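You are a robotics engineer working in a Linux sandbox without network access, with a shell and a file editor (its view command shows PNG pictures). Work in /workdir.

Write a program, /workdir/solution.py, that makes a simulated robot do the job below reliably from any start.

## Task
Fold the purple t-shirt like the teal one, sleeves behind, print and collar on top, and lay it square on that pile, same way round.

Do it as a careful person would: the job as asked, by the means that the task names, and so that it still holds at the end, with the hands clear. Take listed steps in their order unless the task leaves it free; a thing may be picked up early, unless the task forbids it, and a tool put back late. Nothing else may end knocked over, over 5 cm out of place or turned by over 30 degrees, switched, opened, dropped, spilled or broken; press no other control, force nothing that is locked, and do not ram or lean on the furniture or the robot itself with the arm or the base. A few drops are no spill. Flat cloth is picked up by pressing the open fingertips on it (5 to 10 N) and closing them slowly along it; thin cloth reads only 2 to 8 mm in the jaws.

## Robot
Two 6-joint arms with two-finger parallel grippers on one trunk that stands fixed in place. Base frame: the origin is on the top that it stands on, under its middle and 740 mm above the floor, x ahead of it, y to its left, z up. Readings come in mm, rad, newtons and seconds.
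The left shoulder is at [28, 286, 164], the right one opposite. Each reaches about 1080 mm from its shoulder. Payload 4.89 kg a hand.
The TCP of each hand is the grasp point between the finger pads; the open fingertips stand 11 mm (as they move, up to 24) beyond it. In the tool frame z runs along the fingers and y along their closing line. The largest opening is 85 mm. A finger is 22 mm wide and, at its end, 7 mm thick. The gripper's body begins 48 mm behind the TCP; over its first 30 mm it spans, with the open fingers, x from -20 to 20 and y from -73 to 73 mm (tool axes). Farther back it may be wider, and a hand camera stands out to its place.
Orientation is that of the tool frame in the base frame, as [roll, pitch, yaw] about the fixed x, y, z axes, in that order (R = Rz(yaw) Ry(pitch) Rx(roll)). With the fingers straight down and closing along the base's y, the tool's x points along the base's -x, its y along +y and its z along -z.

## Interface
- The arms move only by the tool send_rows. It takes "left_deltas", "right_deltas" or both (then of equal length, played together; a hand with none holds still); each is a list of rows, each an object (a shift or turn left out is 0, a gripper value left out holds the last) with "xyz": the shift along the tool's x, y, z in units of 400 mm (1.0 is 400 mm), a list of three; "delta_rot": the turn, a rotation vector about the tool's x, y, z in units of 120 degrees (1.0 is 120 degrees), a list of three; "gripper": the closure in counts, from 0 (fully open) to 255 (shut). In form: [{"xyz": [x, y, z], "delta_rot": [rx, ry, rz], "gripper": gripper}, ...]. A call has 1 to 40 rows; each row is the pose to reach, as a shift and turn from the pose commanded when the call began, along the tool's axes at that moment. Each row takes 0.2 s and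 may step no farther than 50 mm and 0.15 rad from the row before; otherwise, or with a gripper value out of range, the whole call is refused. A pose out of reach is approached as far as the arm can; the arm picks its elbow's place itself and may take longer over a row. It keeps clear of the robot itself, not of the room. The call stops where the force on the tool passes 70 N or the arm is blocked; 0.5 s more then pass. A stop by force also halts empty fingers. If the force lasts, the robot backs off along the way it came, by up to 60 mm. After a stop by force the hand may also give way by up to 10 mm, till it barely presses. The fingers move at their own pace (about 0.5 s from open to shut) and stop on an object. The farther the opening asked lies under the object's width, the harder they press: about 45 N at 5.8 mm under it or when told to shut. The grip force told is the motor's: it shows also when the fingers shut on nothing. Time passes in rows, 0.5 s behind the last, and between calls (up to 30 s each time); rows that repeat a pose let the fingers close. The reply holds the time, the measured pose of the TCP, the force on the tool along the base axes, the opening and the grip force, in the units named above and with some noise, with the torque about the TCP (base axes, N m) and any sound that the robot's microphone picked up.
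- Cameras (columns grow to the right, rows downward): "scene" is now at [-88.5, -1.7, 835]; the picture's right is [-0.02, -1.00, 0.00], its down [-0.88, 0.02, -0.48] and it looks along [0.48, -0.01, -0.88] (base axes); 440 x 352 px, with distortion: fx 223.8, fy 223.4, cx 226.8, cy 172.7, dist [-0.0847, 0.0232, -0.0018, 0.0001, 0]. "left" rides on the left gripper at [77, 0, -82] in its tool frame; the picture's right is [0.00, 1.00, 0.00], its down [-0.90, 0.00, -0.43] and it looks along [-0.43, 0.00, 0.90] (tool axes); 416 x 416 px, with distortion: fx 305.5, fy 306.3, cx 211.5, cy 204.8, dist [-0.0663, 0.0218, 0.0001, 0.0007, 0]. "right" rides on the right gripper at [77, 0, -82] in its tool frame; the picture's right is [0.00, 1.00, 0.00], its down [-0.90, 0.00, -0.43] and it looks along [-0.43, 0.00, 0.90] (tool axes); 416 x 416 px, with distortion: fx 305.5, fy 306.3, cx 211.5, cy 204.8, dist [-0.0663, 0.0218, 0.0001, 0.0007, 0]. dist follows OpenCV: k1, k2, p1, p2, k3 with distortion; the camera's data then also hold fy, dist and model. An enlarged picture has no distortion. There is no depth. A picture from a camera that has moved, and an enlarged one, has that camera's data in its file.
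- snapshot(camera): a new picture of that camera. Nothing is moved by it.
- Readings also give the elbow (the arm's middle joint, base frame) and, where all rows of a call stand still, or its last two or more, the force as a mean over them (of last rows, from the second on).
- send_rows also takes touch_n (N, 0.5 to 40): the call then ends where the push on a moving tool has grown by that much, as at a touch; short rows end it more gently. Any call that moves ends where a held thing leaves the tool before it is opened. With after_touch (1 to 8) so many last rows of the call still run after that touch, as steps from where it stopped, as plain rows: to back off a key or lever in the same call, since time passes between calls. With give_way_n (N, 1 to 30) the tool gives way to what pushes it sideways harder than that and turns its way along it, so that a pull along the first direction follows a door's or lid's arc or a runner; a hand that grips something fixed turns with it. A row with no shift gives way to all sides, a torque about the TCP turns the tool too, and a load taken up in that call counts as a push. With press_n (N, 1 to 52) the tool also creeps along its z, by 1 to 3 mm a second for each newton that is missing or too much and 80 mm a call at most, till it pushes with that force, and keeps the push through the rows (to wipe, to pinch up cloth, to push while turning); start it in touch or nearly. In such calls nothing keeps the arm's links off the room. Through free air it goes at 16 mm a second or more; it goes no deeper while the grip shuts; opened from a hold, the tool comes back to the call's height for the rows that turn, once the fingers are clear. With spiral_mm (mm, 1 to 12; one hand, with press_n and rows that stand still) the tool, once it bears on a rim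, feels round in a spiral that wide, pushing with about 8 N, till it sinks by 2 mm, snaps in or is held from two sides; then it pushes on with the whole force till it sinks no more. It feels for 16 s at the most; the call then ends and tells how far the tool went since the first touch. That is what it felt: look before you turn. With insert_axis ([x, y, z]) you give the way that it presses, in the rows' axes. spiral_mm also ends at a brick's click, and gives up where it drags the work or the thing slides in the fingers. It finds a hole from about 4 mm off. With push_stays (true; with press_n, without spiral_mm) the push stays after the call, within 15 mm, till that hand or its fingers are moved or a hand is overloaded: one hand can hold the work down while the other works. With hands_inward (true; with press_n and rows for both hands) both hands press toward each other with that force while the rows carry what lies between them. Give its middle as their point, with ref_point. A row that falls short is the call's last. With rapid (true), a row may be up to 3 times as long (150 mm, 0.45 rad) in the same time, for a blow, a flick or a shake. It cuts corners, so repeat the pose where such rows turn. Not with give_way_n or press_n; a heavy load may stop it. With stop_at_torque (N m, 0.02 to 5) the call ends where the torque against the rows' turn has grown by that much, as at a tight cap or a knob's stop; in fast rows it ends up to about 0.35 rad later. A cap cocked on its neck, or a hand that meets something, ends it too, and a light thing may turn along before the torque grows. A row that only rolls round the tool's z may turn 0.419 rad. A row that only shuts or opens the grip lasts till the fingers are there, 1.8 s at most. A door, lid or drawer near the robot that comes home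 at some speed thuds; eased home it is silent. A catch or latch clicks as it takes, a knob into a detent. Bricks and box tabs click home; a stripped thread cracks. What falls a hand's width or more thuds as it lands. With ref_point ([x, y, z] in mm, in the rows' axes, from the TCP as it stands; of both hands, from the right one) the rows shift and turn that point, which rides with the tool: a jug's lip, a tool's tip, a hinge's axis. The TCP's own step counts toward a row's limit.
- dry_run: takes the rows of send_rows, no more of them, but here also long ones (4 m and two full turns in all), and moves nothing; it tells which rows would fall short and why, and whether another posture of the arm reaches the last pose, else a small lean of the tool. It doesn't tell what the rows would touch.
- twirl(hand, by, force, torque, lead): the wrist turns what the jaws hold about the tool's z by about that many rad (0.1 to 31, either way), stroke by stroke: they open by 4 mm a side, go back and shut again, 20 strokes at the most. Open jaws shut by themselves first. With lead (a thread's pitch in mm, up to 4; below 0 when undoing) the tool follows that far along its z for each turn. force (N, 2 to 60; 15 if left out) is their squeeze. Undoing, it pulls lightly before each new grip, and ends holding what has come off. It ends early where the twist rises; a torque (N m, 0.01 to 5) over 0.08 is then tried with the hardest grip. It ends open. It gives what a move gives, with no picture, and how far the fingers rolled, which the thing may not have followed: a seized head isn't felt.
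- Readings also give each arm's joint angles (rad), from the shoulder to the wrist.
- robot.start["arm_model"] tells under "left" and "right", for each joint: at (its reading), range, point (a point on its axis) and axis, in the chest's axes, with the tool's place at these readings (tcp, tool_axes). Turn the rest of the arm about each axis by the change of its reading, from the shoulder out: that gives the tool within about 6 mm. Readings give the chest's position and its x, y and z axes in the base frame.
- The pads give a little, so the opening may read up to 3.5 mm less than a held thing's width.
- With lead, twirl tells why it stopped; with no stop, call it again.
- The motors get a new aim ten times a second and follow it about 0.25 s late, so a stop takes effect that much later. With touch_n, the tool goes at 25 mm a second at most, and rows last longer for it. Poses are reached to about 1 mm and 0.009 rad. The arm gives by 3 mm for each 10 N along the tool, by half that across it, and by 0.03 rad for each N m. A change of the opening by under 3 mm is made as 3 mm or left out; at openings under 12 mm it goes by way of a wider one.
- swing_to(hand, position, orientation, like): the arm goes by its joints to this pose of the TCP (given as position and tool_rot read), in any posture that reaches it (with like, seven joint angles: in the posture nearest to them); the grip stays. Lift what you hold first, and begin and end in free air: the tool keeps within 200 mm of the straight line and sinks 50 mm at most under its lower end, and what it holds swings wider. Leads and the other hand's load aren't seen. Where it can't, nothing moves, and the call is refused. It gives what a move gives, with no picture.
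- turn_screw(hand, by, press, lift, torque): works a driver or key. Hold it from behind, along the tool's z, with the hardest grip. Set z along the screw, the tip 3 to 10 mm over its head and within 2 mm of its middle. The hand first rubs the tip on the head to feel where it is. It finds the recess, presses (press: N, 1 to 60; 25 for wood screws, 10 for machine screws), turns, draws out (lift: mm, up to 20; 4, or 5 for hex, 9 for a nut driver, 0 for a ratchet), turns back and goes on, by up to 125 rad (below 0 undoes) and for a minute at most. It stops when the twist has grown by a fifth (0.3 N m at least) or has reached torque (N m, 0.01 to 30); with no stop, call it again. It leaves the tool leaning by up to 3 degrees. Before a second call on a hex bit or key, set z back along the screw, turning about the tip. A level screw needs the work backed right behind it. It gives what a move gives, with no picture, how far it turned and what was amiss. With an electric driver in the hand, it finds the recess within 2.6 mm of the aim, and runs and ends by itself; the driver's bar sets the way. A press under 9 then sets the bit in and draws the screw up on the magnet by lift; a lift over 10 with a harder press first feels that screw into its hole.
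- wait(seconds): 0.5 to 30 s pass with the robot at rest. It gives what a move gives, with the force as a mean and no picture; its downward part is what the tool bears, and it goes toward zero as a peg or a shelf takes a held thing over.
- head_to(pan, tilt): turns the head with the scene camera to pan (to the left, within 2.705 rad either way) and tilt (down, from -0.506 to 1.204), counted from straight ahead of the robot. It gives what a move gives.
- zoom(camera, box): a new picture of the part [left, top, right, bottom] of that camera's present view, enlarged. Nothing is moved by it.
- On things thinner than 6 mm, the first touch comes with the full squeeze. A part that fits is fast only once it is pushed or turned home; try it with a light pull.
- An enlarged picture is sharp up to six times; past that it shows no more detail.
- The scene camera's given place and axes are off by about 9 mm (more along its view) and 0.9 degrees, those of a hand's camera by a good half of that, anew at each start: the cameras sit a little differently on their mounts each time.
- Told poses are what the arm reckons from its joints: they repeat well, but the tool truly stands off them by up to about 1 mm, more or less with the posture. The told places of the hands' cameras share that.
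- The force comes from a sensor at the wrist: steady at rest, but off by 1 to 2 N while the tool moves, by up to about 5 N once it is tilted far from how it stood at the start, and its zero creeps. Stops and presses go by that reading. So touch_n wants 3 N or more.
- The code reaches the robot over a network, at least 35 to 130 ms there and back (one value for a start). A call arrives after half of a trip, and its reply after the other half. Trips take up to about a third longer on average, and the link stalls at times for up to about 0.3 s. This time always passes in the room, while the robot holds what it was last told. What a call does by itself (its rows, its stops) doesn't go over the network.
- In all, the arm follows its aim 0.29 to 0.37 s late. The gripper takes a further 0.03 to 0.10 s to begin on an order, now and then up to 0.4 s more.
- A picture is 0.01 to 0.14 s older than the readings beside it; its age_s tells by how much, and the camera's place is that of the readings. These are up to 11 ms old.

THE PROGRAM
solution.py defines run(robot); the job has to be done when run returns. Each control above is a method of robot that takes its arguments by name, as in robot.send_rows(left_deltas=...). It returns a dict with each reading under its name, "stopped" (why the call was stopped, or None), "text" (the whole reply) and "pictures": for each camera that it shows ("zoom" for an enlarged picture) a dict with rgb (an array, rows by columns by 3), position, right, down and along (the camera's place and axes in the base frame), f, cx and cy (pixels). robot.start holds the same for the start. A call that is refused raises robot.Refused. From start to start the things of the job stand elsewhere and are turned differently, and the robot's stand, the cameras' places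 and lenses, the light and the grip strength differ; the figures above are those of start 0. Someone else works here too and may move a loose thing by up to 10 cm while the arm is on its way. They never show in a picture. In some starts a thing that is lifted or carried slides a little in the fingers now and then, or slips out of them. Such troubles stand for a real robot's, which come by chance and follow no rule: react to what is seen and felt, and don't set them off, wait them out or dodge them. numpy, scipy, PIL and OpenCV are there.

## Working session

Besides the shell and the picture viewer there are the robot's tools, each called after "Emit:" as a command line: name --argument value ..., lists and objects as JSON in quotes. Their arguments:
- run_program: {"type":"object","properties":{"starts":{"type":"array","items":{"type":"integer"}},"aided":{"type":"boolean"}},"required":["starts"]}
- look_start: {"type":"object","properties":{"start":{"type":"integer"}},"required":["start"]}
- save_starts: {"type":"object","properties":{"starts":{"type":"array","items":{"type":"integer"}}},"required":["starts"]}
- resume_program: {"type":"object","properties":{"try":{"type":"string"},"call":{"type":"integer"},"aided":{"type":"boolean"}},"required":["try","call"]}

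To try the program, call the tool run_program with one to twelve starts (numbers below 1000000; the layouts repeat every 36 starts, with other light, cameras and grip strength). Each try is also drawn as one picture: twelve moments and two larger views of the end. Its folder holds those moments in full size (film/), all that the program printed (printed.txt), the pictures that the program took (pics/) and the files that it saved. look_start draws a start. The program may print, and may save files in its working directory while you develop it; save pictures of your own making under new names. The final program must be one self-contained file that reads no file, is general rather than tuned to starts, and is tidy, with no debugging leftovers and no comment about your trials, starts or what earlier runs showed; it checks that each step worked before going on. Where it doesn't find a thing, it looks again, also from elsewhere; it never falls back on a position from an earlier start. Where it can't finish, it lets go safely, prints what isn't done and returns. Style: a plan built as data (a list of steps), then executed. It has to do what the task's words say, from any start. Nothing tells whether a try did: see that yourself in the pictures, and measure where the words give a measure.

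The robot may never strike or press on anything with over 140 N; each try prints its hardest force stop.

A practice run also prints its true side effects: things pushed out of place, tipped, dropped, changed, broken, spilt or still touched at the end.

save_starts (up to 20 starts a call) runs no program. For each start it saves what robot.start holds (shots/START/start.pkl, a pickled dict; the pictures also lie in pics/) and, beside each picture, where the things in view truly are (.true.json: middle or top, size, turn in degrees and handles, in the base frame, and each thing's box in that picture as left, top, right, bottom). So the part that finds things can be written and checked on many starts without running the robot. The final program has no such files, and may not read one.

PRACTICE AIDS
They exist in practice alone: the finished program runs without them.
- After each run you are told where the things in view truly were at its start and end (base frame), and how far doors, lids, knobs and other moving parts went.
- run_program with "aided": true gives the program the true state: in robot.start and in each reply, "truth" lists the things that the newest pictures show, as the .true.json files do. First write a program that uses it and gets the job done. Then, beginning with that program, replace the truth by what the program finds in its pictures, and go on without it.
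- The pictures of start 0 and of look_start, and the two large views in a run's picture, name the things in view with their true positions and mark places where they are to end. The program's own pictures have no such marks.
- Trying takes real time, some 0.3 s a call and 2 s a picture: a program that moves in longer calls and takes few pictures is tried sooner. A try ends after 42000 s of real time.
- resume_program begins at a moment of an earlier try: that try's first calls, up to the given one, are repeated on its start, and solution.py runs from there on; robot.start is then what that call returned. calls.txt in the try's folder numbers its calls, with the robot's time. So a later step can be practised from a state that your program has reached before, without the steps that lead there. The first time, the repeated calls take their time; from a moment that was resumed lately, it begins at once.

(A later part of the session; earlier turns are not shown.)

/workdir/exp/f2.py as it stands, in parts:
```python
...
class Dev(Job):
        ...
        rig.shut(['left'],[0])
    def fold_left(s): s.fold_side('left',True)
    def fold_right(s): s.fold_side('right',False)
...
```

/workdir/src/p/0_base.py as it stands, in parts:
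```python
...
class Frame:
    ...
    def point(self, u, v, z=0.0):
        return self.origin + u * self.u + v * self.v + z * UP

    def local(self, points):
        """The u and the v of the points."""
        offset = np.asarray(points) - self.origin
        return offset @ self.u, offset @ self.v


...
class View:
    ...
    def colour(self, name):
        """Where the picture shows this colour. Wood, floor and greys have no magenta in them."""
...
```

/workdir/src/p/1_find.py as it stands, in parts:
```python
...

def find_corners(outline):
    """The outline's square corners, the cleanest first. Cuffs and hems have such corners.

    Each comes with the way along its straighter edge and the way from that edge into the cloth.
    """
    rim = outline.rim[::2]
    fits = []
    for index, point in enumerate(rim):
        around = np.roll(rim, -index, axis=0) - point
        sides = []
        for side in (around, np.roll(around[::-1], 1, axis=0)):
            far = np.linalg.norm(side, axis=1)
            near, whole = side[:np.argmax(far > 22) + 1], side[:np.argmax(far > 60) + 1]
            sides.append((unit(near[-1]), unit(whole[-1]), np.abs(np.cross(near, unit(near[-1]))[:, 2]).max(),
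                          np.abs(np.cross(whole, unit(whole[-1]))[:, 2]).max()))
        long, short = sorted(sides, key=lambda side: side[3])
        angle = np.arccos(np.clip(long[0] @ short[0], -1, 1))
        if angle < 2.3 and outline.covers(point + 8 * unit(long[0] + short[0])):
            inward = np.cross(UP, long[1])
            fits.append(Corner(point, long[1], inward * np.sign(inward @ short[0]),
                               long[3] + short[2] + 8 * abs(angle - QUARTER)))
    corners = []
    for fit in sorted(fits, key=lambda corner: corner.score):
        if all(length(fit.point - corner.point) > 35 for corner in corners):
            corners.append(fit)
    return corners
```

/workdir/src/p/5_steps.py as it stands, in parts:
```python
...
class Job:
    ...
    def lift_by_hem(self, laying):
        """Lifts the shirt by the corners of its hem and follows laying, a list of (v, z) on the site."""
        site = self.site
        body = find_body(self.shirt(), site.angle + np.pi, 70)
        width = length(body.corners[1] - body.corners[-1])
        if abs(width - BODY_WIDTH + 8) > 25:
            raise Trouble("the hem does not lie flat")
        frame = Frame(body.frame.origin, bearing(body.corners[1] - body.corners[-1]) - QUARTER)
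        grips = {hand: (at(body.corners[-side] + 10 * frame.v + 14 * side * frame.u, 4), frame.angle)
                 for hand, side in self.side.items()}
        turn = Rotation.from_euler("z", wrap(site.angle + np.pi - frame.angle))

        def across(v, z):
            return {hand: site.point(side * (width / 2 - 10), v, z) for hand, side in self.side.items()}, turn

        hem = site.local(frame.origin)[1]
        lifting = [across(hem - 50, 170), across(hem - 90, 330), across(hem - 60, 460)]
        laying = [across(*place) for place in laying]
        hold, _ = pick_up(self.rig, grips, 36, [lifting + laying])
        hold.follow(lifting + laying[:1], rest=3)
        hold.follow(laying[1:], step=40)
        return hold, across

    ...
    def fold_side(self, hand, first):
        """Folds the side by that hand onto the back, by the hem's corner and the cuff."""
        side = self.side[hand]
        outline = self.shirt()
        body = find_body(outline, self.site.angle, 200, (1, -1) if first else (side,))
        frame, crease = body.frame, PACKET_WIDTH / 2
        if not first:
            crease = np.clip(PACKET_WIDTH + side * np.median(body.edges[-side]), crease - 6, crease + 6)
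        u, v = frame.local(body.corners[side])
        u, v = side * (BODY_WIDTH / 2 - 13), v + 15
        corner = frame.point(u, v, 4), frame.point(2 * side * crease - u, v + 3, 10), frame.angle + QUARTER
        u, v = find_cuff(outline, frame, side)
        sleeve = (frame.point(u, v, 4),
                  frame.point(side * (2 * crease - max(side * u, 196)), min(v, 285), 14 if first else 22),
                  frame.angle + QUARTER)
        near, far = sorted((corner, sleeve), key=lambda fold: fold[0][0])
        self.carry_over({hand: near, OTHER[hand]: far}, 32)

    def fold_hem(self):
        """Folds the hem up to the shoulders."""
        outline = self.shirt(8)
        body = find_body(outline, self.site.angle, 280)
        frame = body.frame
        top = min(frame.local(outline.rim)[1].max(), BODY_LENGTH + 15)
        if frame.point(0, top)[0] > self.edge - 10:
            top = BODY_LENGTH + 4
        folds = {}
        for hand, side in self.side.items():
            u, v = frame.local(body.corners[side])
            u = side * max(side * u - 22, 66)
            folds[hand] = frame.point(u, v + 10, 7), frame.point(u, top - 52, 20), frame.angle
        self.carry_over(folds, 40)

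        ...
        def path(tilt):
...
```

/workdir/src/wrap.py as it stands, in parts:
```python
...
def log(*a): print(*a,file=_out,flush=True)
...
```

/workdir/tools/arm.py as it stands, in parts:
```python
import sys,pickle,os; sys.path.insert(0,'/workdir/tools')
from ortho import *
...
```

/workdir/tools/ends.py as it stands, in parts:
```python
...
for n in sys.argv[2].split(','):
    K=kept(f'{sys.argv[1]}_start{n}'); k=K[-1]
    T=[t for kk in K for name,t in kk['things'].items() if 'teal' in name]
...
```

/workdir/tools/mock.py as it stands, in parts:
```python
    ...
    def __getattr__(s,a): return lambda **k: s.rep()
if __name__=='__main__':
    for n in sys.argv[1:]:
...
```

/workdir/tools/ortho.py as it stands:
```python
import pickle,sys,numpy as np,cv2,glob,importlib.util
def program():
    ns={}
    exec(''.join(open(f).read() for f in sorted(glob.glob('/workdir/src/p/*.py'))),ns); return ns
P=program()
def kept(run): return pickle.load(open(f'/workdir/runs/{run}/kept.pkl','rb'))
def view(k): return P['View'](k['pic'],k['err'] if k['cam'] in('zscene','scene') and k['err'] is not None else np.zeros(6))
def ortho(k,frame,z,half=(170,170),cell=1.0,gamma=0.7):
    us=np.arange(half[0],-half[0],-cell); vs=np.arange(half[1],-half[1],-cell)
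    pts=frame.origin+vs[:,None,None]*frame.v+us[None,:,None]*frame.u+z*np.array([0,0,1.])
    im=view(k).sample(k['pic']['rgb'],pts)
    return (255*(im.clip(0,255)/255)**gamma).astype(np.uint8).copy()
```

View /workdir/view/a.png

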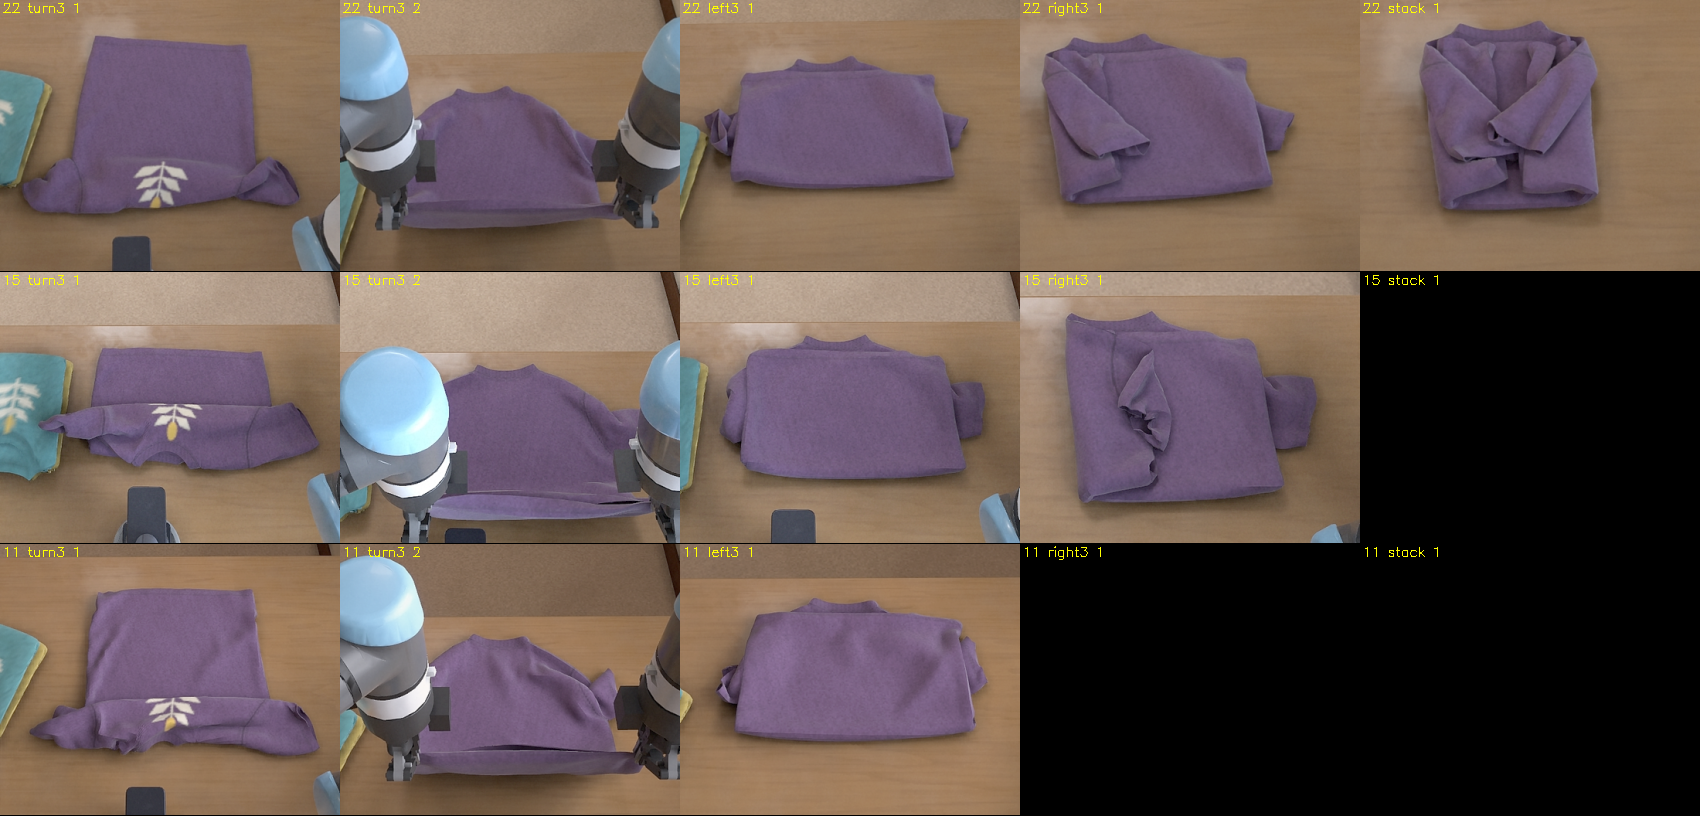

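```bash
cd /workdir && cat > tools/crease.py <<'E'
import sys,re; sys.path.insert(0,'/workdir/tools')
from ortho import *
np.set_printoptions(linewidth=200)
st=np.array([15,60,120,180,240,300,340,380,400.])
def prof(k,F,z=8):
    V=view(k); o=P['Outline'](V,V.colour('purple'),z,'p'); u,v=F.local(o.rim)
    near=np.abs(v-st[:,None])<4
    return np.where(near,u,-999).max(1).round().astype(int),np.where(near,u,999).min(1).round().astype(int),v.min().round(),v.max().round()
print(' '*24,st.astype(int))
for n in sys.argv[2].split(','):
    K=kept(f'{sys.argv[1]}_start{n}'); L=open(f'/workdir/runs/{sys.argv[1]}_start{n}/log.txt').read()
    g=lambda tag,i=1:[k for k in K if k['tag']==tag and k['cam']=='zscene'][i]
    try:
        V=view(g('fold_left')); o=P['Outline'](V,V.colour('purple'),5,'p'); a=float(re.search(r'\n[\d.]+ \[.*?\] \[.*?\] (\S+)',L)[1]); F=P['find_body'](o,a,200).frame
        print(n,'angle',round(F.angle-a,2),'cuffs',[np.round(P['find_cuff'](o,F,s)).astype(int).tolist() for s in(1,-1)],'neck',np.round(F.local(np.array(g('fold_left')['truth']['neck']))),'widths',re.findall(r'(?:fold|stack)\S* send_rows \d+ P.*?w([\d.]+).*?w([\d.]+)',L))
        hi,lo,a,b=prof(g('fold_hem'),F); print('   strip left',a,b,hi); print('   strip right         ',lo)
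        hi,lo,a,b=prof(g('stack'),F,12); print('   packet',a,b,hi[4:],lo[4:])
    except Exception as e: print(n,repr(e))
E
python3 tools/crease.py 014 0,9,20,3,12
```

```text
                         [ 15  60 120 180 240 300 340 380 400]
0 angle 0.0 cuffs [[214, 310], [-181, 326]] neck [  9. 426.] widths [('2.1', '2.4'), ('3.6', '2.7'), ('3.6', '2.7'), ('6.3', '7.2')]
   strip left -14.0 430.0 [79 84 86 87 85 83 82 78 71]
   strip right          [-85 -88 -89 -93 -91 -81 -72 -66 -61]
   packet 197.0 414.0 [85 83 81 75 73] [-93 -89 -86 -90 -75]
9 angle -0.01 cuffs [[184, 323], [-205, 305]] neck [  7. 418.] widths [('2.4', '7.6'), ('3.6', '4.1'), ('2.8', '3.6'), ('7.1', '8.4')]
   strip left -19.0 425.0 [84 89 94 95 93 86 79 70 66]
   strip right          [-81 -85 -86 -86 -84 -81 -73 -74 -70]
   packet 193.0 402.0 [99 93 89 90 81] [-88 -84 -80 -74 -67]
20 angle 0.01 cuffs [[225, 303], [-174, 328]] neck [  9. 426.] widths [('2.3', '2.3'), ('6.5', '3.1'), ('3.6', '3.1'), ('9.1', '8.1')]
   strip left -13.0 433.0 [83 88 89 90 88 83 83 78 75]
   strip right          [-82 -87 -88 -88 -87 -77 -70 -60 -58]
   packet 198.0 419.0 [88 86 83 81 82] [-92 -87 -84 -87 -86]
3 angle 0.01 cuffs [[180, 321], [-172, 323]] neck [  9. 424.] widths [('2.8', '4.0'), ('8.4', '3.2'), ('4.0', '3.2'), ('6.0', '8.4')]
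   strip left -15.0 425.0 [85 90 93 92 88 79 72 63 59]
   strip right          [-75 -79 -83 -86 -82 -72 -64 -58 -55]
   packet 195.0 407.0 [97 85 76 76 76] [-90 -86 -80 -76 -68]
12 angle 0.03 cuffs [[166, 317], [-170, 305]] neck [ -0. 384.] widths [('7.6', '6.8'), ('3.2', '3.2'), ('4.0', '3.2'), ('8.4', '8.4')]
   strip left -18.0 377.0 [  82   87   89   89   85   76   78  -64 -999]
   strip right          [-88 -88 -89 -87 -85 -76 -77 -64 999]
   packet 197.0 395.0 [  87   84   83   76 -999] [-91 -92 -92 -90 999]
```

```bash
cd /workdir && cat > tools/cuff.py <<'E'
import sys,re; sys.path.insert(0,'/workdir/tools')
from ortho import *
from scipy.spatial.transform import Rotation as Rot
vec,at=P['vec'],P['at']
def cases(pre=('012','014')):
    for d in sorted(sum((glob.glob(f'/workdir/runs/{p}_*') for p in pre),[])):
        K=kept(d.split('/')[-1]); H=[k for k in K if k['tag']=='hang_up']
        t=H[0]['truth']; c=np.array(t['centre']); n=np.array(t['neck'])-c
        th=np.arctan2(n[1],n[0])-np.arctan2(-55,25)
        yield d.split('/')[-1],H,P['Frame'](c,th)
if __name__=='__main__':
    I=[]
    for name,H,F in list(cases(('014',)))[:4]:
        row=[]
        for k in H[1:4]:
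            im=ortho(k,F,3,half=(170,150),cell=0.8); V=view(k); o=P['Outline'](V,V.colour('purple'),3,'p')
            px=lambda p:tuple(int(a) for a in ((170-F.local(p)[0])/.8,(150-F.local(p)[1])/.8))
            for i,c in enumerate(P['find_corners'](o)[:4]):
                cv2.circle(im,px(c.point),4,(255,255,0),1); cv2.putText(im,f'{c.score:.1f}',px(c.point),0,0.45,(255,255,255),1); cv2.line(im,px(c.point),px(c.point+30*c.edge),(0,255,0),1)
            cv2.circle(im,px(F.point(107,20)),3,(255,0,0),-1); row.append(im)
        I.append(np.hstack(row))
    cv2.imwrite('/workdir/view/a.png',np.vstack(I[:3])[...,::-1])
E
python3 tools/cuff.py
```

```text
(no output)
```

View /workdir/view/a.png

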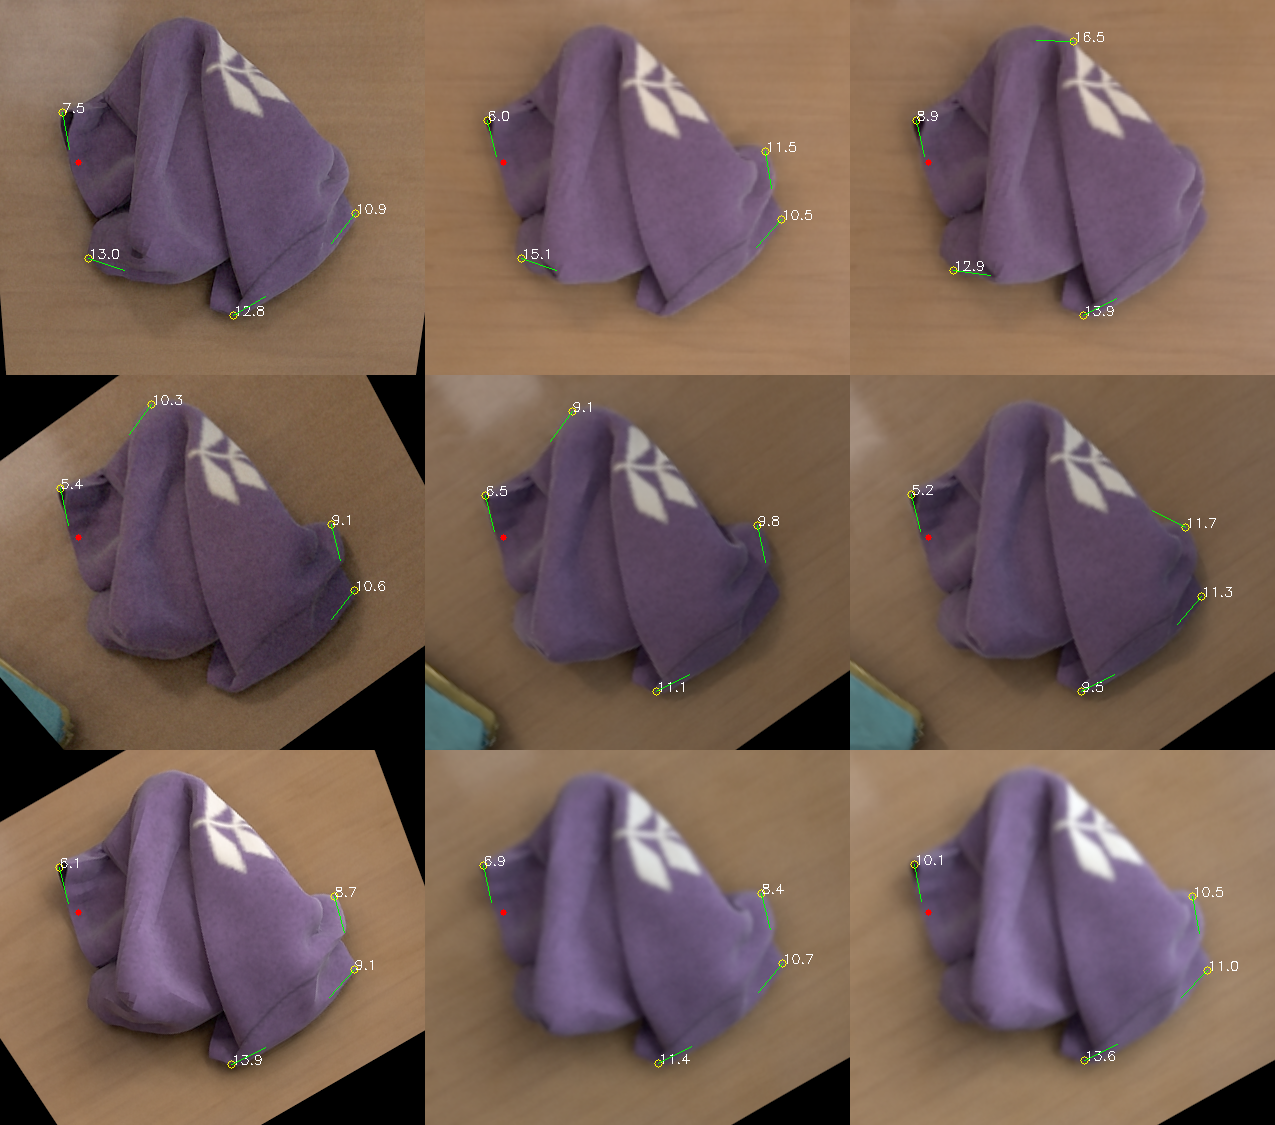

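```bash
cd /workdir; ls; ls src/p tools exp runs; wc -l src/p/*.py; cat src/p/0_base.py
```

```text
__pycache__
exp
kept.pkl
log.txt
pics
runs
shots
solution.py
src
start0
tools
view
exp:
e1.py
e2.py
e3.py
e4.py
e5.py
e6.py
f1.py
f2.py
g1.py
head.py

runs:
002_start1
004_start0
005_start0
006_start0
007_start0
007_start1
007_start11
007_start8
008_start0
008_start1
008_start10
008_start11
008_start22
008_start23
008_start24
008_start8
009_start0
009_start10
009_start11
009_start14
009_start20
009_start22
009_start23
009_start24
009_start25
009_start4
009_start8
009_start9
010_start0
010_start10
010_start11
010_start14
010_start20
010_start22
010_start23
010_start24
010_start25
010_start4
010_start8
010_start9
011_start0
011_start18
011_start2
011_start20
011_start32
011_start5
012_start0
012_start1
012_start10
012_start11
012_start14
012_start20
012_start22
012_start23
012_start4
012_start5
012_start8
012_start9
013_start0
013_start1
013_start10
013_start11
013_start14
013_start20
013_start22
013_start23
013_start4
013_start5
013_start8
013_start9
014_start0
014_start1
014_start11
014_start12
014_start15
014_start2
014_start20
014_start22
014_start29
014_start3
014_start5
014_start9

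src/p:
0_base.py
1_find.py
2_shape.py
3_rig.py
4_moves.py
5_steps.py

tools:
arm.py
crease.py
cuff.py
ends.py
geo.py
kept.py
lay.py
mk.sh
mock.py
ortho.py
pics.py
sheet.py
stages.py
  213 src/p/0_base.py
  110 src/p/1_find.py
   41 src/p/2_shape.py
  139 src/p/3_rig.py
  124 src/p/4_moves.py
  177 src/p/5_steps.py
  804 total
"""Fold the purple t-shirt like the teal one and lay it on that pile.

The shirt is spread in the air by its two sleeves, laid out, turned onto its face by the hem,
folded (both sides, then the hem) and turned over onto the pile. Lengths are in mm and angles
in rad, in the base frame.
"""
import itertools
from collections import namedtuple

import cv2
import numpy as np
from scipy import ndimage
from scipy.optimize import least_squares
from scipy.spatial.transform import Rotation

HANDS = ("left", "right")
SIDE = {"left": 1, "right": -1}
OTHER = {"left": "right", "right": "left"}
UP = np.array([0.0, 0.0, 1.0])
QUARTER = np.pi / 2

# The robot.
ARM_BASE = {hand: np.array([60.0, 420.0 * SIDE[hand], 0.0]) for hand in HANDS}
ARM_BASE_RADIUS = 76
POST_RADIUS = 55        # the camera post stands at the origin
WRIST_BACK = 242        # from the TCP back to the wrist
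WRIST_ROOM = 240        # the elbow cannot bring the wrist nearer to the arm's base than this
FULL_OPENING = 85
HEAD_TILT = 0.97

# The garments.
BODY_WIDTH = 316
BODY_LENGTH = 436
SLEEVE_SPAN = 490
CUFF_TO_HEM = 335       # along the body
CLOTH_TOP = 5           # height of a shirt lying flat
PILE_TOP = 42


class Trouble(Exception):
    """A step did not work."""


# ---------------------------------------------------------------- geometry

def vec(x, y, z=0.0):
    return np.array([x, y, z], float)


def at(point, z):
    """The point, moved to height z."""
    return vec(point[0], point[1], z)


def toward(angle):
    return vec(np.cos(angle), np.sin(angle))


def bearing(vector):
    return float(np.arctan2(vector[1], vector[0]))


def length(vector):
    return float(np.linalg.norm(vector))


def unit(vector):
    return vector / length(vector)


def wrap(angle):
    return (angle + np.pi) % (2 * np.pi) - np.pi


def aim(heading, dip=QUARTER):
    """The tool pointing along heading and dip below level, its camera on the underside.

    The fingers close level and across the heading; a dip of a quarter turn is straight down.
    """
    fingers_down = Rotation.from_matrix(np.diag([-1.0, 1.0, -1.0]))
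    return Rotation.from_euler("yz", [dip - QUARTER, heading]) * fingers_down


def wrist_offset(hand, position, rotation):
    """From the arm's base to its wrist, seen from above."""
    return at(position - WRIST_BACK * rotation.apply(UP) - ARM_BASE[hand], 0)


def leaned(hand, position, rotation):
    """The rotation, leaned away from the arm's base as far as the elbow needs."""
    for _ in range(60):
        offset = wrist_offset(hand, position, rotation)
        if length(offset) >= WRIST_ROOM:
            break
        rotation = Rotation.from_rotvec(0.015 * unit(np.cross(UP, offset))) * rotation
    return rotation


class Frame:
    """Axes on the table: u runs across the shirt (to its left), v along it."""

    def __init__(self, origin, angle):
        self.origin, self.angle = at(origin, 0), angle
        self.v, self.u = toward(angle), toward(angle + QUARTER)

    def point(self, u, v, z=0.0):
        return self.origin + u * self.u + v * self.v + z * UP

    def local(self, points):
        """The u and the v of the points."""
        offset = np.asarray(points) - self.origin
        return offset @ self.u, offset @ self.v


# ---------------------------------------------------------------- pictures

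class View:
    """A picture with its camera, the mount's error (a turn and a shift) taken out."""

    def __init__(self, picture, error=np.zeros(6)):
        self.picture = picture
        self.origin = np.array(picture["position"]) + error[3:]
        axes = [picture["right"], picture["down"], picture["along"]]
        self.axes = Rotation.from_rotvec(error[:3]).apply(axes)

    def pixel(self, points):
        local = (np.asarray(points) - self.origin) @ self.axes.T
        flat = local[..., :2] / np.maximum(local[..., 2:], 1)
        picture = self.picture
        if "dist" in picture:
            r2 = np.minimum((flat ** 2).sum(-1, keepdims=True), 2)
            flat = flat * (1 + picture["dist"][0] * r2 + picture["dist"][1] * r2 ** 2)
        focal = picture["f"], picture.get("fy", picture["f"])
        return flat * focal + (picture["cx"], picture["cy"])

    def sample(self, image, points):
        """The image's values where a grid of points appears in it; zero outside."""
        pixels = self.pixel(points).astype(np.float32)
        return cv2.remap(image.astype(np.float32), pixels[..., 0], pixels[..., 1], cv2.INTER_LINEAR)

    def tints(self):
        """Red and blue against green, which shadows hardly change, and the brightness (logs)."""
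        logs = np.log(cv2.GaussianBlur(self.picture["rgb"].astype(np.float32), (0, 0), 0.8) + 6)
        return logs[..., 0] - logs[..., 1], logs[..., 2] - logs[..., 1], logs[..., 1]

    def colour(self, name):
        """Where the picture shows this colour. Wood, floor and greys have no magenta in them."""
        red, blue, _ = self.tints()
        magenta = 1.15 * red + blue
        if name == "purple":
            return (magenta > 0.3) & (blue > -0.06)
        if name == "teal":
            return (magenta < -0.29) & (blue > -0.16)
        return (magenta < -0.16) & (blue < -0.33)


def largest(mask):
    """The mask's largest piece, with its holes filled."""
    labels, count = ndimage.label(mask)
    if count == 0:
        return mask
    return ndimage.binary_fill_holes(labels == 1 + np.argmax(np.bincount(labels.ravel())[1:]))


def disc(radius):
    size = 2 * int(round(radius)) + 1
    return cv2.getStructuringElement(cv2.MORPH_ELLIPSE, (size, size))


def morph(mask, operation, radius):
    return cv2.morphologyEx(mask.astype(np.uint8), operation, disc(radius)) > 0


def box_corners(low, high):
    return np.array([vec(x, y, z) for x in (low[0], high[0]) for y in (low[1], high[1])
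                     for z in (low[2], high[2])])


def find_fingertips(picture, position, rotation):
    """The pixel at which the TCP of a shut gripper really appears, and how well it matched."""
    view = View(picture)
    red, blue, _ = view.tints()

    def outline(*parts):
        mask = np.zeros(red.shape, np.uint8)
        for low, high in parts:
            corners = view.pixel(position + rotation.apply(box_corners(low, high)))
            cv2.fillConvexPoly(mask, cv2.convexHull(corners.round().astype(np.int32)), 1)
        return mask > 0

    body = outline(((-6, -10, -70), (6, 10, -45)))
    grey = np.hypot(red - np.median(red[body]), blue - np.median(blue[body])) < 0.14
    fingers = outline(((-11, -7, -14), (11, 7, 24)), ((-11, -13, -30), (11, 13, 6)))
    around = outline(((-17, -21, -4), (17, 21, 34))) & ~fingers
    weights = fingers / fingers.sum() - around / around.sum()
    rows, columns = ndimage.find_objects((fingers | around).astype(int))[0]
    scores = cv2.matchTemplate(grey.astype(np.float32), weights[rows, columns].astype(np.float32),
                               cv2.TM_CCORR)
    _, match, _, corner = cv2.minMaxLoc(scores)
    return view.pixel(position) + corner - (columns.start, rows.start), match


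def mount_error(sightings):
    """The scene camera's error, from (picture, point, pixel) sightings of known points."""
    spread = np.array([0.012] * 3 + [7.0] * 3)

    def misfit(scaled):
        misses = [(View(picture, scaled * spread).pixel(point) - pixel) * 600 / picture["f"]
                  for picture, point, pixel in sightings]
        return np.concatenate(misses + [scaled])

    return least_squares(misfit, np.zeros(6), loss="soft_l1", f_scale=2).x * spread
```

```bash
cd /workdir; cat src/p/1_find.py src/p/2_shape.py
```

```text
# ---------------------------------------------------------------- things on the table

Pile = namedtuple("Pile", "frame width length")  # the frame's v points to the collar


def grid(xs, ys, z=0.0):
    return np.stack(np.broadcast_arrays(xs[:, None], ys[None, :], float(z)), -1)


class Outline:
    """The largest piece of a level plane that a mask in a picture covers."""

    CELL = 1.5
    GRID = grid(np.arange(-150, 780, CELL), np.arange(-560, 620, CELL))

    def __init__(self, view, mask, height, name):
        self.view, self.height = view, height
        self.mask = largest(morph(self.lift(mask), cv2.MORPH_OPEN, 1))
        self.cells = self.GRID[self.mask]
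        self.area = len(self.cells) * self.CELL ** 2
        if self.area < 8000:
            raise Trouble(f"the {name} is not in sight")
        rims, _ = cv2.findContours(self.mask.astype(np.uint8), cv2.RETR_EXTERNAL, cv2.CHAIN_APPROX_NONE)
        rim = max(rims, key=len)[:, 0]
        self.rim = self.GRID[rim[:, 1], rim[:, 0]]
        self.middle = self.cells.mean(0)

    def lift(self, image):
        """A mask of the picture, carried over to the plane."""
        return self.view.sample(image, self.GRID + self.height * UP) > 0.5

    def covers(self, points):
        index = ((np.asarray(points) - self.GRID[0, 0]) / self.CELL).round().astype(int)
        rows, columns = self.mask.shape
        return self.mask[index[..., 0].clip(0, rows - 1), index[..., 1].clip(0, columns - 1)]

    def box(self, angle):
        """The tightest box around it, as (frame, width, length), with v within 45 degrees of angle."""
        (x, y), _, turn = cv2.minAreaRect(self.rim[:, :2].astype(np.float32))
        frame = Frame(vec(x, y), angle + wrap(4 * (np.radians(turn) - angle)) / 4)
        u, v = frame.local(self.rim)
        return frame, np.ptp(u), np.ptp(v)


def print_mask(view, cloth):
    """The pale print, in a picture in which cloth masks the shirt that bears it."""
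    _, _, brightness = view.tints()
    gaps = morph(cloth, cv2.MORPH_CLOSE, view.picture["f"] / 70) & ~cloth
    red, _, _ = view.tints()
    pale = (brightness > np.median(brightness[cloth]) + 0.55) & (red < 0.2)
    return gaps & pale


def find_table_edge(view):
    """The x of the table's far edge: the sharpest change of colour that runs right across."""
    xs = np.arange(250.0, 760.0, 2.0)
    points = grid(xs, np.arange(-280.0, 281.0, 4.0))
    clothes = view.colour("purple") | view.colour("teal") | view.colour("yellow")
    hidden = morph(view.sample(clothes, points) > 0.5, cv2.MORPH_DILATE, 6)
    colours = np.stack([view.sample(tint, points) for tint in view.tints()], -1) * (4, 4, 1)
    change = ndimage.gaussian_filter(colours, (2, 2, 0), order=(1, 0, 0)) * ~hidden[..., None]
    strength = np.linalg.norm(np.median(change, axis=1), axis=1)
    if strength.max() < 0.012:
        raise Trouble("the table's far edge is not in sight")
    return xs[strength.argmax()]


def find_pile(view):
    """The teal shirt. The yellow bud of its print points to the collar."""
    teal = Outline(view, view.colour("teal"), PILE_TOP - 8, "teal shirt")
    design = morph(teal.mask, cv2.MORPH_ERODE, 10) & ~teal.lift(view.colour("teal"))
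    if design.sum() < 300:
        raise Trouble("the teal shirt's print is not in sight")
    points = teal.GRID[design]
    blue = view.sample(view.tints()[1], teal.GRID + PILE_TOP * UP)[design]
    bud = points[blue <= np.percentile(blue, 5)]
    return Pile(*teal.box(bearing(bud.mean(0) - points.mean(0))))


Corner = namedtuple("Corner", "point edge inward score")


def find_corners(outline):
    """The outline's square corners, the cleanest first. Cuffs and hems have such corners.

    Each comes with the way along its straighter edge and the way from that edge into the cloth.
    """
    rim = outline.rim[::2]
    fits = []
    for index, point in enumerate(rim):
        around = np.roll(rim, -index, axis=0) - point
        sides = []
        for side in (around, np.roll(around[::-1], 1, axis=0)):
            far = np.linalg.norm(side, axis=1)
            near, whole = side[:np.argmax(far > 22) + 1], side[:np.argmax(far > 60) + 1]
            sides.append((unit(near[-1]), unit(whole[-1]), np.abs(np.cross(near, unit(near[-1]))[:, 2]).max(),
                          np.abs(np.cross(whole, unit(whole[-1]))[:, 2]).max()))
        long, short = sorted(sides, key=lambda side: side[3])
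        angle = np.arccos(np.clip(long[0] @ short[0], -1, 1))
        if angle < 2.3 and outline.covers(point + 8 * unit(long[0] + short[0])):
            inward = np.cross(UP, long[1])
            fits.append(Corner(point, long[1], inward * np.sign(inward @ short[0]),
                               long[3] + short[2] + 8 * abs(angle - QUARTER)))
    corners = []
    for fit in sorted(fits, key=lambda corner: corner.score):
        if all(length(fit.point - corner.point) > 35 for corner in corners):
            corners.append(fit)
    return corners


Body = namedtuple("Body", "frame corners edges")


def rim_span(outline, frame, stations):
    """The lowest and highest u of the outline at each of these v."""
    u, v = frame.local(outline.rim)
    near = np.abs(v - np.asarray(stations)[:, None]) < 4
    if not near.any(axis=1).all():
        raise Trouble("the shirt does not lie spread out")
    return np.where(near, u, np.inf).min(axis=1), np.where(near, u, -np.inf).max(axis=1)


def find_body(outline, angle, reach, sides=(1, -1)):
    """The lower body of a shirt that runs roughly along angle from its hem, for at least reach.

    The frame starts in the middle of the hem; the corners are those at +u and at -u.
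    The middle line is taken from the given sides, the ones that are not folded in.
    """
    frame = Frame(outline.middle, angle)
    stations = np.arange(30.0, reach, 10.0)
    for _ in range(2):
        u, v = frame.local(outline.rim)
        corners = {side: outline.rim[np.argmax(side * u - v)] for side in (1, -1)}
        frame = Frame((corners[1] + corners[-1]) / 2, frame.angle)
        edges = dict(zip((-1, 1), rim_span(outline, frame, stations)))
        middles = np.mean([edges[side] - side * BODY_WIDTH / 2 for side in sides], axis=0)
        slope, offset = np.polyfit(stations, middles, 1)
        frame = Frame(frame.point(offset, 0), frame.angle + np.arctan(slope))
    return Body(frame, corners, dict(zip((-1, 1), rim_span(outline, frame, stations))))


def find_cuff(outline, frame, side):
    """The u and v of a place just inside the middle of the cuff on that side, however the sleeve lies."""
    u, v = frame.local(outline.cells)
    out = np.where((v > 225) & (v < 390), side * u, 0)
    sleeve = out > max(BODY_WIDTH / 2 + 4, out.max() - 45)
    if sleeve.sum() < 60:
        raise Trouble("a sleeve is hidden under the shirt")
    middle = v[sleeve].mean() - 5
    return side * (out[np.abs(v - middle) < 8].max() - 12), middle
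```

```bash
cd /workdir; cat src/p/3_rig.py src/p/4_moves.py
```

```text
# ---------------------------------------------------------------- the robot

PARKED = {hand: (vec(560, 170 * SIDE[hand], 380), aim(-1.0 * SIDE[hand])) for hand in HANDS}
EMPTY = 0.8  # the jaws read less than this with no cloth in them


class Rig:
    """Moves the hands through waypoints, each a dict of hand: (position, rotation or None)."""

    def __init__(self, robot):
        self.robot, self.reply = robot, robot.start
        self.pose = {hand: self.measured(hand) for hand in HANDS}
        self.wish = {hand: self.pose[hand][1] for hand in HANDS}
        self.holding = set()
        self.head = None
        self.error = np.zeros(6)

    def measured(self, hand):
        return (np.array(self.reply[hand + "_position"], float),
                Rotation.from_euler("xyz", self.reply[hand + "_tool_rot"]))

    def position(self, hand):
        return self.pose[hand][0]

    def width(self, hand):
        return self.reply[hand + "_width"]

    def rows(self, waypoints, step, turn=0.145):
        """The waypoints cut into rows, and the rotations last asked for."""
        hands = [hand for hand in HANDS if any(hand in waypoint for waypoint in waypoints)]
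        rows, wish = [{hand: self.pose[hand] for hand in hands}], dict(self.wish)
        for waypoint in waypoints:
            start, goal = rows[-1], dict(rows[-1])
            for hand, (position, rotation) in waypoint.items():
                wish[hand] = wish[hand] if rotation is None else rotation
                goal[hand] = position, leaned(hand, position, wish[hand])
            count = 1
            while True:
                part = [start] + [{hand: between(hand, start[hand], goal[hand], (k + 1) / count)
                                   for hand in hands} for k in range(count)]
                excess = max(max(length(b[hand][0] - a[hand][0]) / step,
                                 (a[hand][1].inv() * b[hand][1]).magnitude() / turn)
                             for a, b in zip(part, part[1:]) for hand in hands)
                if excess <= 1:
                    break
                if count > 200:
                    raise Trouble("the way leads over an arm's base")
                count = max(count + 1, int(count * excess))
            rows += part[1:]
        return rows[1:], wish

    def deltas(self, rows, openings=()):
        """The rows as the robot takes them; openings are for the first rows, None for no change."""
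        calls = {}
        for hand in rows[0]:
            position, rotation = self.pose[hand]
            deltas = [{"xyz": (rotation.inv().apply(row[hand][0] - position) / 400).tolist(),
                       "delta_rot": ((rotation.inv() * row[hand][1]).as_rotvec() / np.radians(120)).tolist()}
                      for row in rows]
            for delta, opening in zip(deltas, openings):
                if opening is not None:
                    delta["gripper"] = int(round(255 * (1 - opening / FULL_OPENING)))
            calls[hand + "_deltas"] = deltas
        return calls

    def send(self, rows, openings=(), **options):
        """Plays the rows and checks that the hands arrived and still hold what they held."""
        for first in range(0, len(rows), 40):
            part = rows[first:first + 40]
            self.reply = self.robot.send_rows(**self.deltas(part, openings[first:]), **options)
            misses = []
            for hand, (position, rotation) in part[-1].items():
                reached = self.measured(hand)
                misses.append(length(reached[0] - position))
                turned = (reached[1].inv() * rotation).magnitude() > 0.03
                lost = options or self.reply["stopped"] or misses[-1] > 3 or turned
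                self.pose[hand] = reached if lost else (position, rotation)
            slipped = {hand for hand in self.holding if self.width(hand) < EMPTY}
            self.holding -= slipped
            if slipped:
                raise Trouble(f"the cloth slipped out of the {' and the '.join(slipped)} hand")
            if not options and (self.reply["stopped"] or max(misses) > 12):
                raise Trouble(f"a move fell short ({self.reply['stopped'] or 'out of reach'})")

    def move(self, *waypoints, step=48, opening=None, rest=0):
        rows, self.wish = self.rows(waypoints, step)
        self.send(rows + rows[-1:] * rest, [opening])

    def reaches(self, *waypoints):
        rows, _ = self.rows(waypoints, step=200, turn=0.6)
        keep = np.unique(np.linspace(0, len(rows) - 1, 40).round().astype(int))
        return "short" not in self.robot.dry_run(**self.deltas([rows[k] for k in keep]))["text"]

    def shut(self, hands, openings, **options):
        """Shuts the fingers by way of these openings and checks that there is cloth in them."""
        self.send([{hand: self.pose[hand] for hand in hands}] * len(openings), openings, **options)
        self.holding |= {hand for hand in hands if self.width(hand) >= EMPTY}
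        if not self.holding.issuperset(hands):
            raise Trouble("the fingers shut on nothing")

    def pinch(self, hands, opening):
        """Picks up flat cloth: presses the open fingertips on it and closes them slowly."""
        self.shut(hands, [None, None] + list(np.linspace(opening, 0, 5)[1:]), press_n=7)

    def release(self, hands, opening, shift=20 * UP):
        """Opens the fingers, shifts them off the cloth and lifts them clear."""
        self.holding -= set(hands)
        rows, _ = self.rows([{hand: (self.position(hand) + way, None) for hand in hands}
                             for way in (0, shift, shift + 70 * UP)], step=45)
        self.send(rows, [opening])

    def park(self):
        """Takes both hands out of the scene camera's view of the table."""
        if any(length(self.position(hand) - PARKED[hand][0]) > 10 for hand in HANDS):
            self.move({hand: (at(self.position(hand), max(self.position(hand)[2], 160)), None)
                       for hand in HANDS}, PARKED)

    def zoom(self, points):
        """An enlarged picture of the scene camera that shows these points."""
        pixels = View(self.head).pixel(points)
        size = self.head["rgb"].shape[1::-1]
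        box = np.concatenate([np.clip(pixels.min(0), 0, size), np.clip(pixels.max(0) + 1, 0, size)])
        return self.robot.zoom(camera="scene", box=[int(side) for side in box])["pictures"]["zoom"]

    def look(self, low, high):
        """The scene camera's view of the box between these corners."""
        return View(self.zoom(box_corners(low, high)), self.error)

    def hand_view(self, hand):
        return View(self.robot.snapshot(camera=hand)["pictures"][hand])


def between(hand, start, goal, share):
    """The pose that lies this share of the way from start to goal."""
    position = start[0] + share * (goal[0] - start[0])
    rotation = start[1] * Rotation.from_rotvec(share * (start[1].inv() * goal[1]).as_rotvec())
    return position, leaned(hand, position, rotation)


# ---------------------------------------------------------------- ways of handling cloth

FINGERTIPS = 24  # beyond the TCP
LEVEL = Rotation.identity()


def grip_options(hand, point, closing):
    """(awkwardness, rotation) for each way to pinch at point with the fingers closing along closing."""
    options = []
    outward = unit(at(point - ARM_BASE[hand], 0))
    for heading in (closing + QUARTER, closing - QUARTER):
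        for tilt in (0, 0.13, -0.13, 0.26, -0.26, 0.39, -0.39, 0.52, -0.52):
            rotation = aim(heading, QUARTER + tilt)
            if length(wrist_offset(hand, point - FINGERTIPS * rotation.apply(UP), rotation)) > WRIST_ROOM - 8:
                options.append((4 * abs(tilt) - 0.8 * toward(heading) @ outward, rotation))
    return options


def tipped(way, tilt, turn=0.0):
    """A turn about the vertical, then a tilt that puts the wrist ahead of the fingers along way."""
    return Rotation.from_rotvec(tilt * unit(np.cross(UP, way))) * Rotation.from_euler("z", turn)


class Hold:
    """Cloth in the fingers. Its paths list ({hand: place of the fingertips}, rotation since the pinch)."""

    def __init__(self, rig, rotations):
        self.rig, self.rotations = rig, rotations
        self.hands = list(rotations)

    def waypoints(self, path):
        waypoints = []
        for places, change in path:
            waypoints.append({})
            for hand, place in places.items():
                rotation = change * self.rotations[hand]
                fingers = leaned(hand, place - FINGERTIPS * rotation.apply(UP), rotation).apply(UP)
                corner = 11 * length(fingers[:2]) * UP
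                waypoints[-1][hand] = place - FINGERTIPS * fingers + corner, rotation
        return waypoints

    def follow(self, path, **options):
        self.rig.move(*self.waypoints(path), **options)

    def slip_off(self, path, opening):
        """Opens a little at the path's end and draws the fingers off, so that the cloth's edge falls flat."""
        self.rig.release(self.hands, opening, way_off(path))


def way_off(path):
    """The shift that takes the fingers off the cloth at the path's end."""
    return 55 * at(path[-1][1].apply(UP), 0) + 14 * UP


def pick_up(rig, grips, opening, paths):
    """Pinches at grips, {hand: (point, closing direction)}, in a way that can follow one of the paths.

    The paths come in the order of preference; the hold is returned with the index of its path.
    """
    points = {hand: point for hand, (point, _) in grips.items()}
    approach = [({hand: point + rise * UP for hand, point in points.items()}, LEVEL) for rise in (90, 0)]
    choices = itertools.product(range(len(paths)), *(grip_options(hand, *grip) for hand, grip in grips.items()))
    for index, *options in sorted(choices, key=lambda choice: 0.8 * choice[0] + sum(o[0] for o in choice[1:]))[:300]:
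        hold = Hold(rig, {hand: option[1] for hand, option in zip(grips, options)})
        path = approach + paths[index]
        leaving = {hand: place + way_off(path) + 70 * UP for hand, place in path[-1][0].items()}, path[-1][1]
        if rig.reaches(*hold.waypoints(path + [leaving])):
            hold.follow(approach, opening=opening)
            rig.pinch(hold.hands, opening)
            return hold, index
    raise Trouble("the hands cannot get at the cloth")


def fold_path(starts, ends, tilt, rise=0.7):
    """Carries each hand over in an arc that is a little flatter than the cloth would allow."""
    way = sum(ends.values()) - sum(starts.values())
    path = []
    for share in np.linspace(0, 1, 9)[1:]:
        path.append(({hand: start + (ends[hand] - start) * (1 - np.cos(np.pi * share)) / 2
                      + UP * rise * np.sin(np.pi * share) * length(ends[hand] - start) / 2
                      for hand, start in starts.items()}, tipped(way, tilt * share)))
    return path


def trailing_curve(hanging, drag):
    """(distance still to go, height) for laying down hanging cloth so that it trails.

    Along a parabola the cloth settles with no slack; the drag on top of that pulls it smooth.
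    """
    return [(hanging * share ** 2 + drag * share, hanging * share)
            for share in (1.06, 0.98, 0.88, 0.75, 0.6, 0.45, 0.3, 0.15, 0)]


def clear_of_bases(point):
    """The point, moved out of the way of the arms' bases."""
    for base in ARM_BASE.values():
        offset = at(point - base, 0)
        point = point + unit(offset) * max(0, ARM_BASE_RADIUS + 85 - length(offset))
    return point


def choose_site(edge, pile):
    """Where the shirt can lie flat, face down: a frame from the middle of its hem to its collar."""
    half = [(0, 0), (75, 0), (152, 0), (152, 70), (152, 140), (152, 210), (152, 270), (200, 245),
            (222, 290), (245, 335), (190, 365), (132, 395), (52, 430)]
    shape = np.array(half + [(-u, v) for u, v in half[1:]] + [(0, 100), (0, 200), (0, 300)], float)
    natural = 0.0 if pile.frame.v[0] < 0 else np.pi
    best = None
    for angle in natural + np.radians(np.arange(-20, 21, 4)):
        origins = grid(np.arange(60.0, edge - 50, 8), np.arange(-240.0, 241, 8)).reshape(-1, 1, 3)
        points = origins + shape[:, :1] * toward(angle + QUARTER) + shape[:, 1:] * toward(angle)
        u, v = pile.frame.local(points)
        on_pile = np.minimum(pile.width / 2 - np.abs(u), pile.length / 2 - np.abs(v)) + 30
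        crowding = [(points[..., 0] - edge + 15, 1), (on_pile, 4), (np.abs(points[..., 1]) - 400, 2),
                    (POST_RADIUS + 45 - np.linalg.norm(points, axis=-1), 30)]
        crowding += [(215 - np.linalg.norm(points - base, axis=-1), 10)
                     for base in ARM_BASE.values()]
        cost = sum(weight * np.maximum(depth, 0).sum(1) for depth, weight in crowding)
        cost += 200 * abs(angle - natural) + 0.1 * np.linalg.norm(points.mean(1) - vec(390, 0), axis=-1)
        if best is None or cost.min() < best[0]:
            best = cost.min(), Frame(origins[cost.argmin(), 0], angle)
    return best[1]
```

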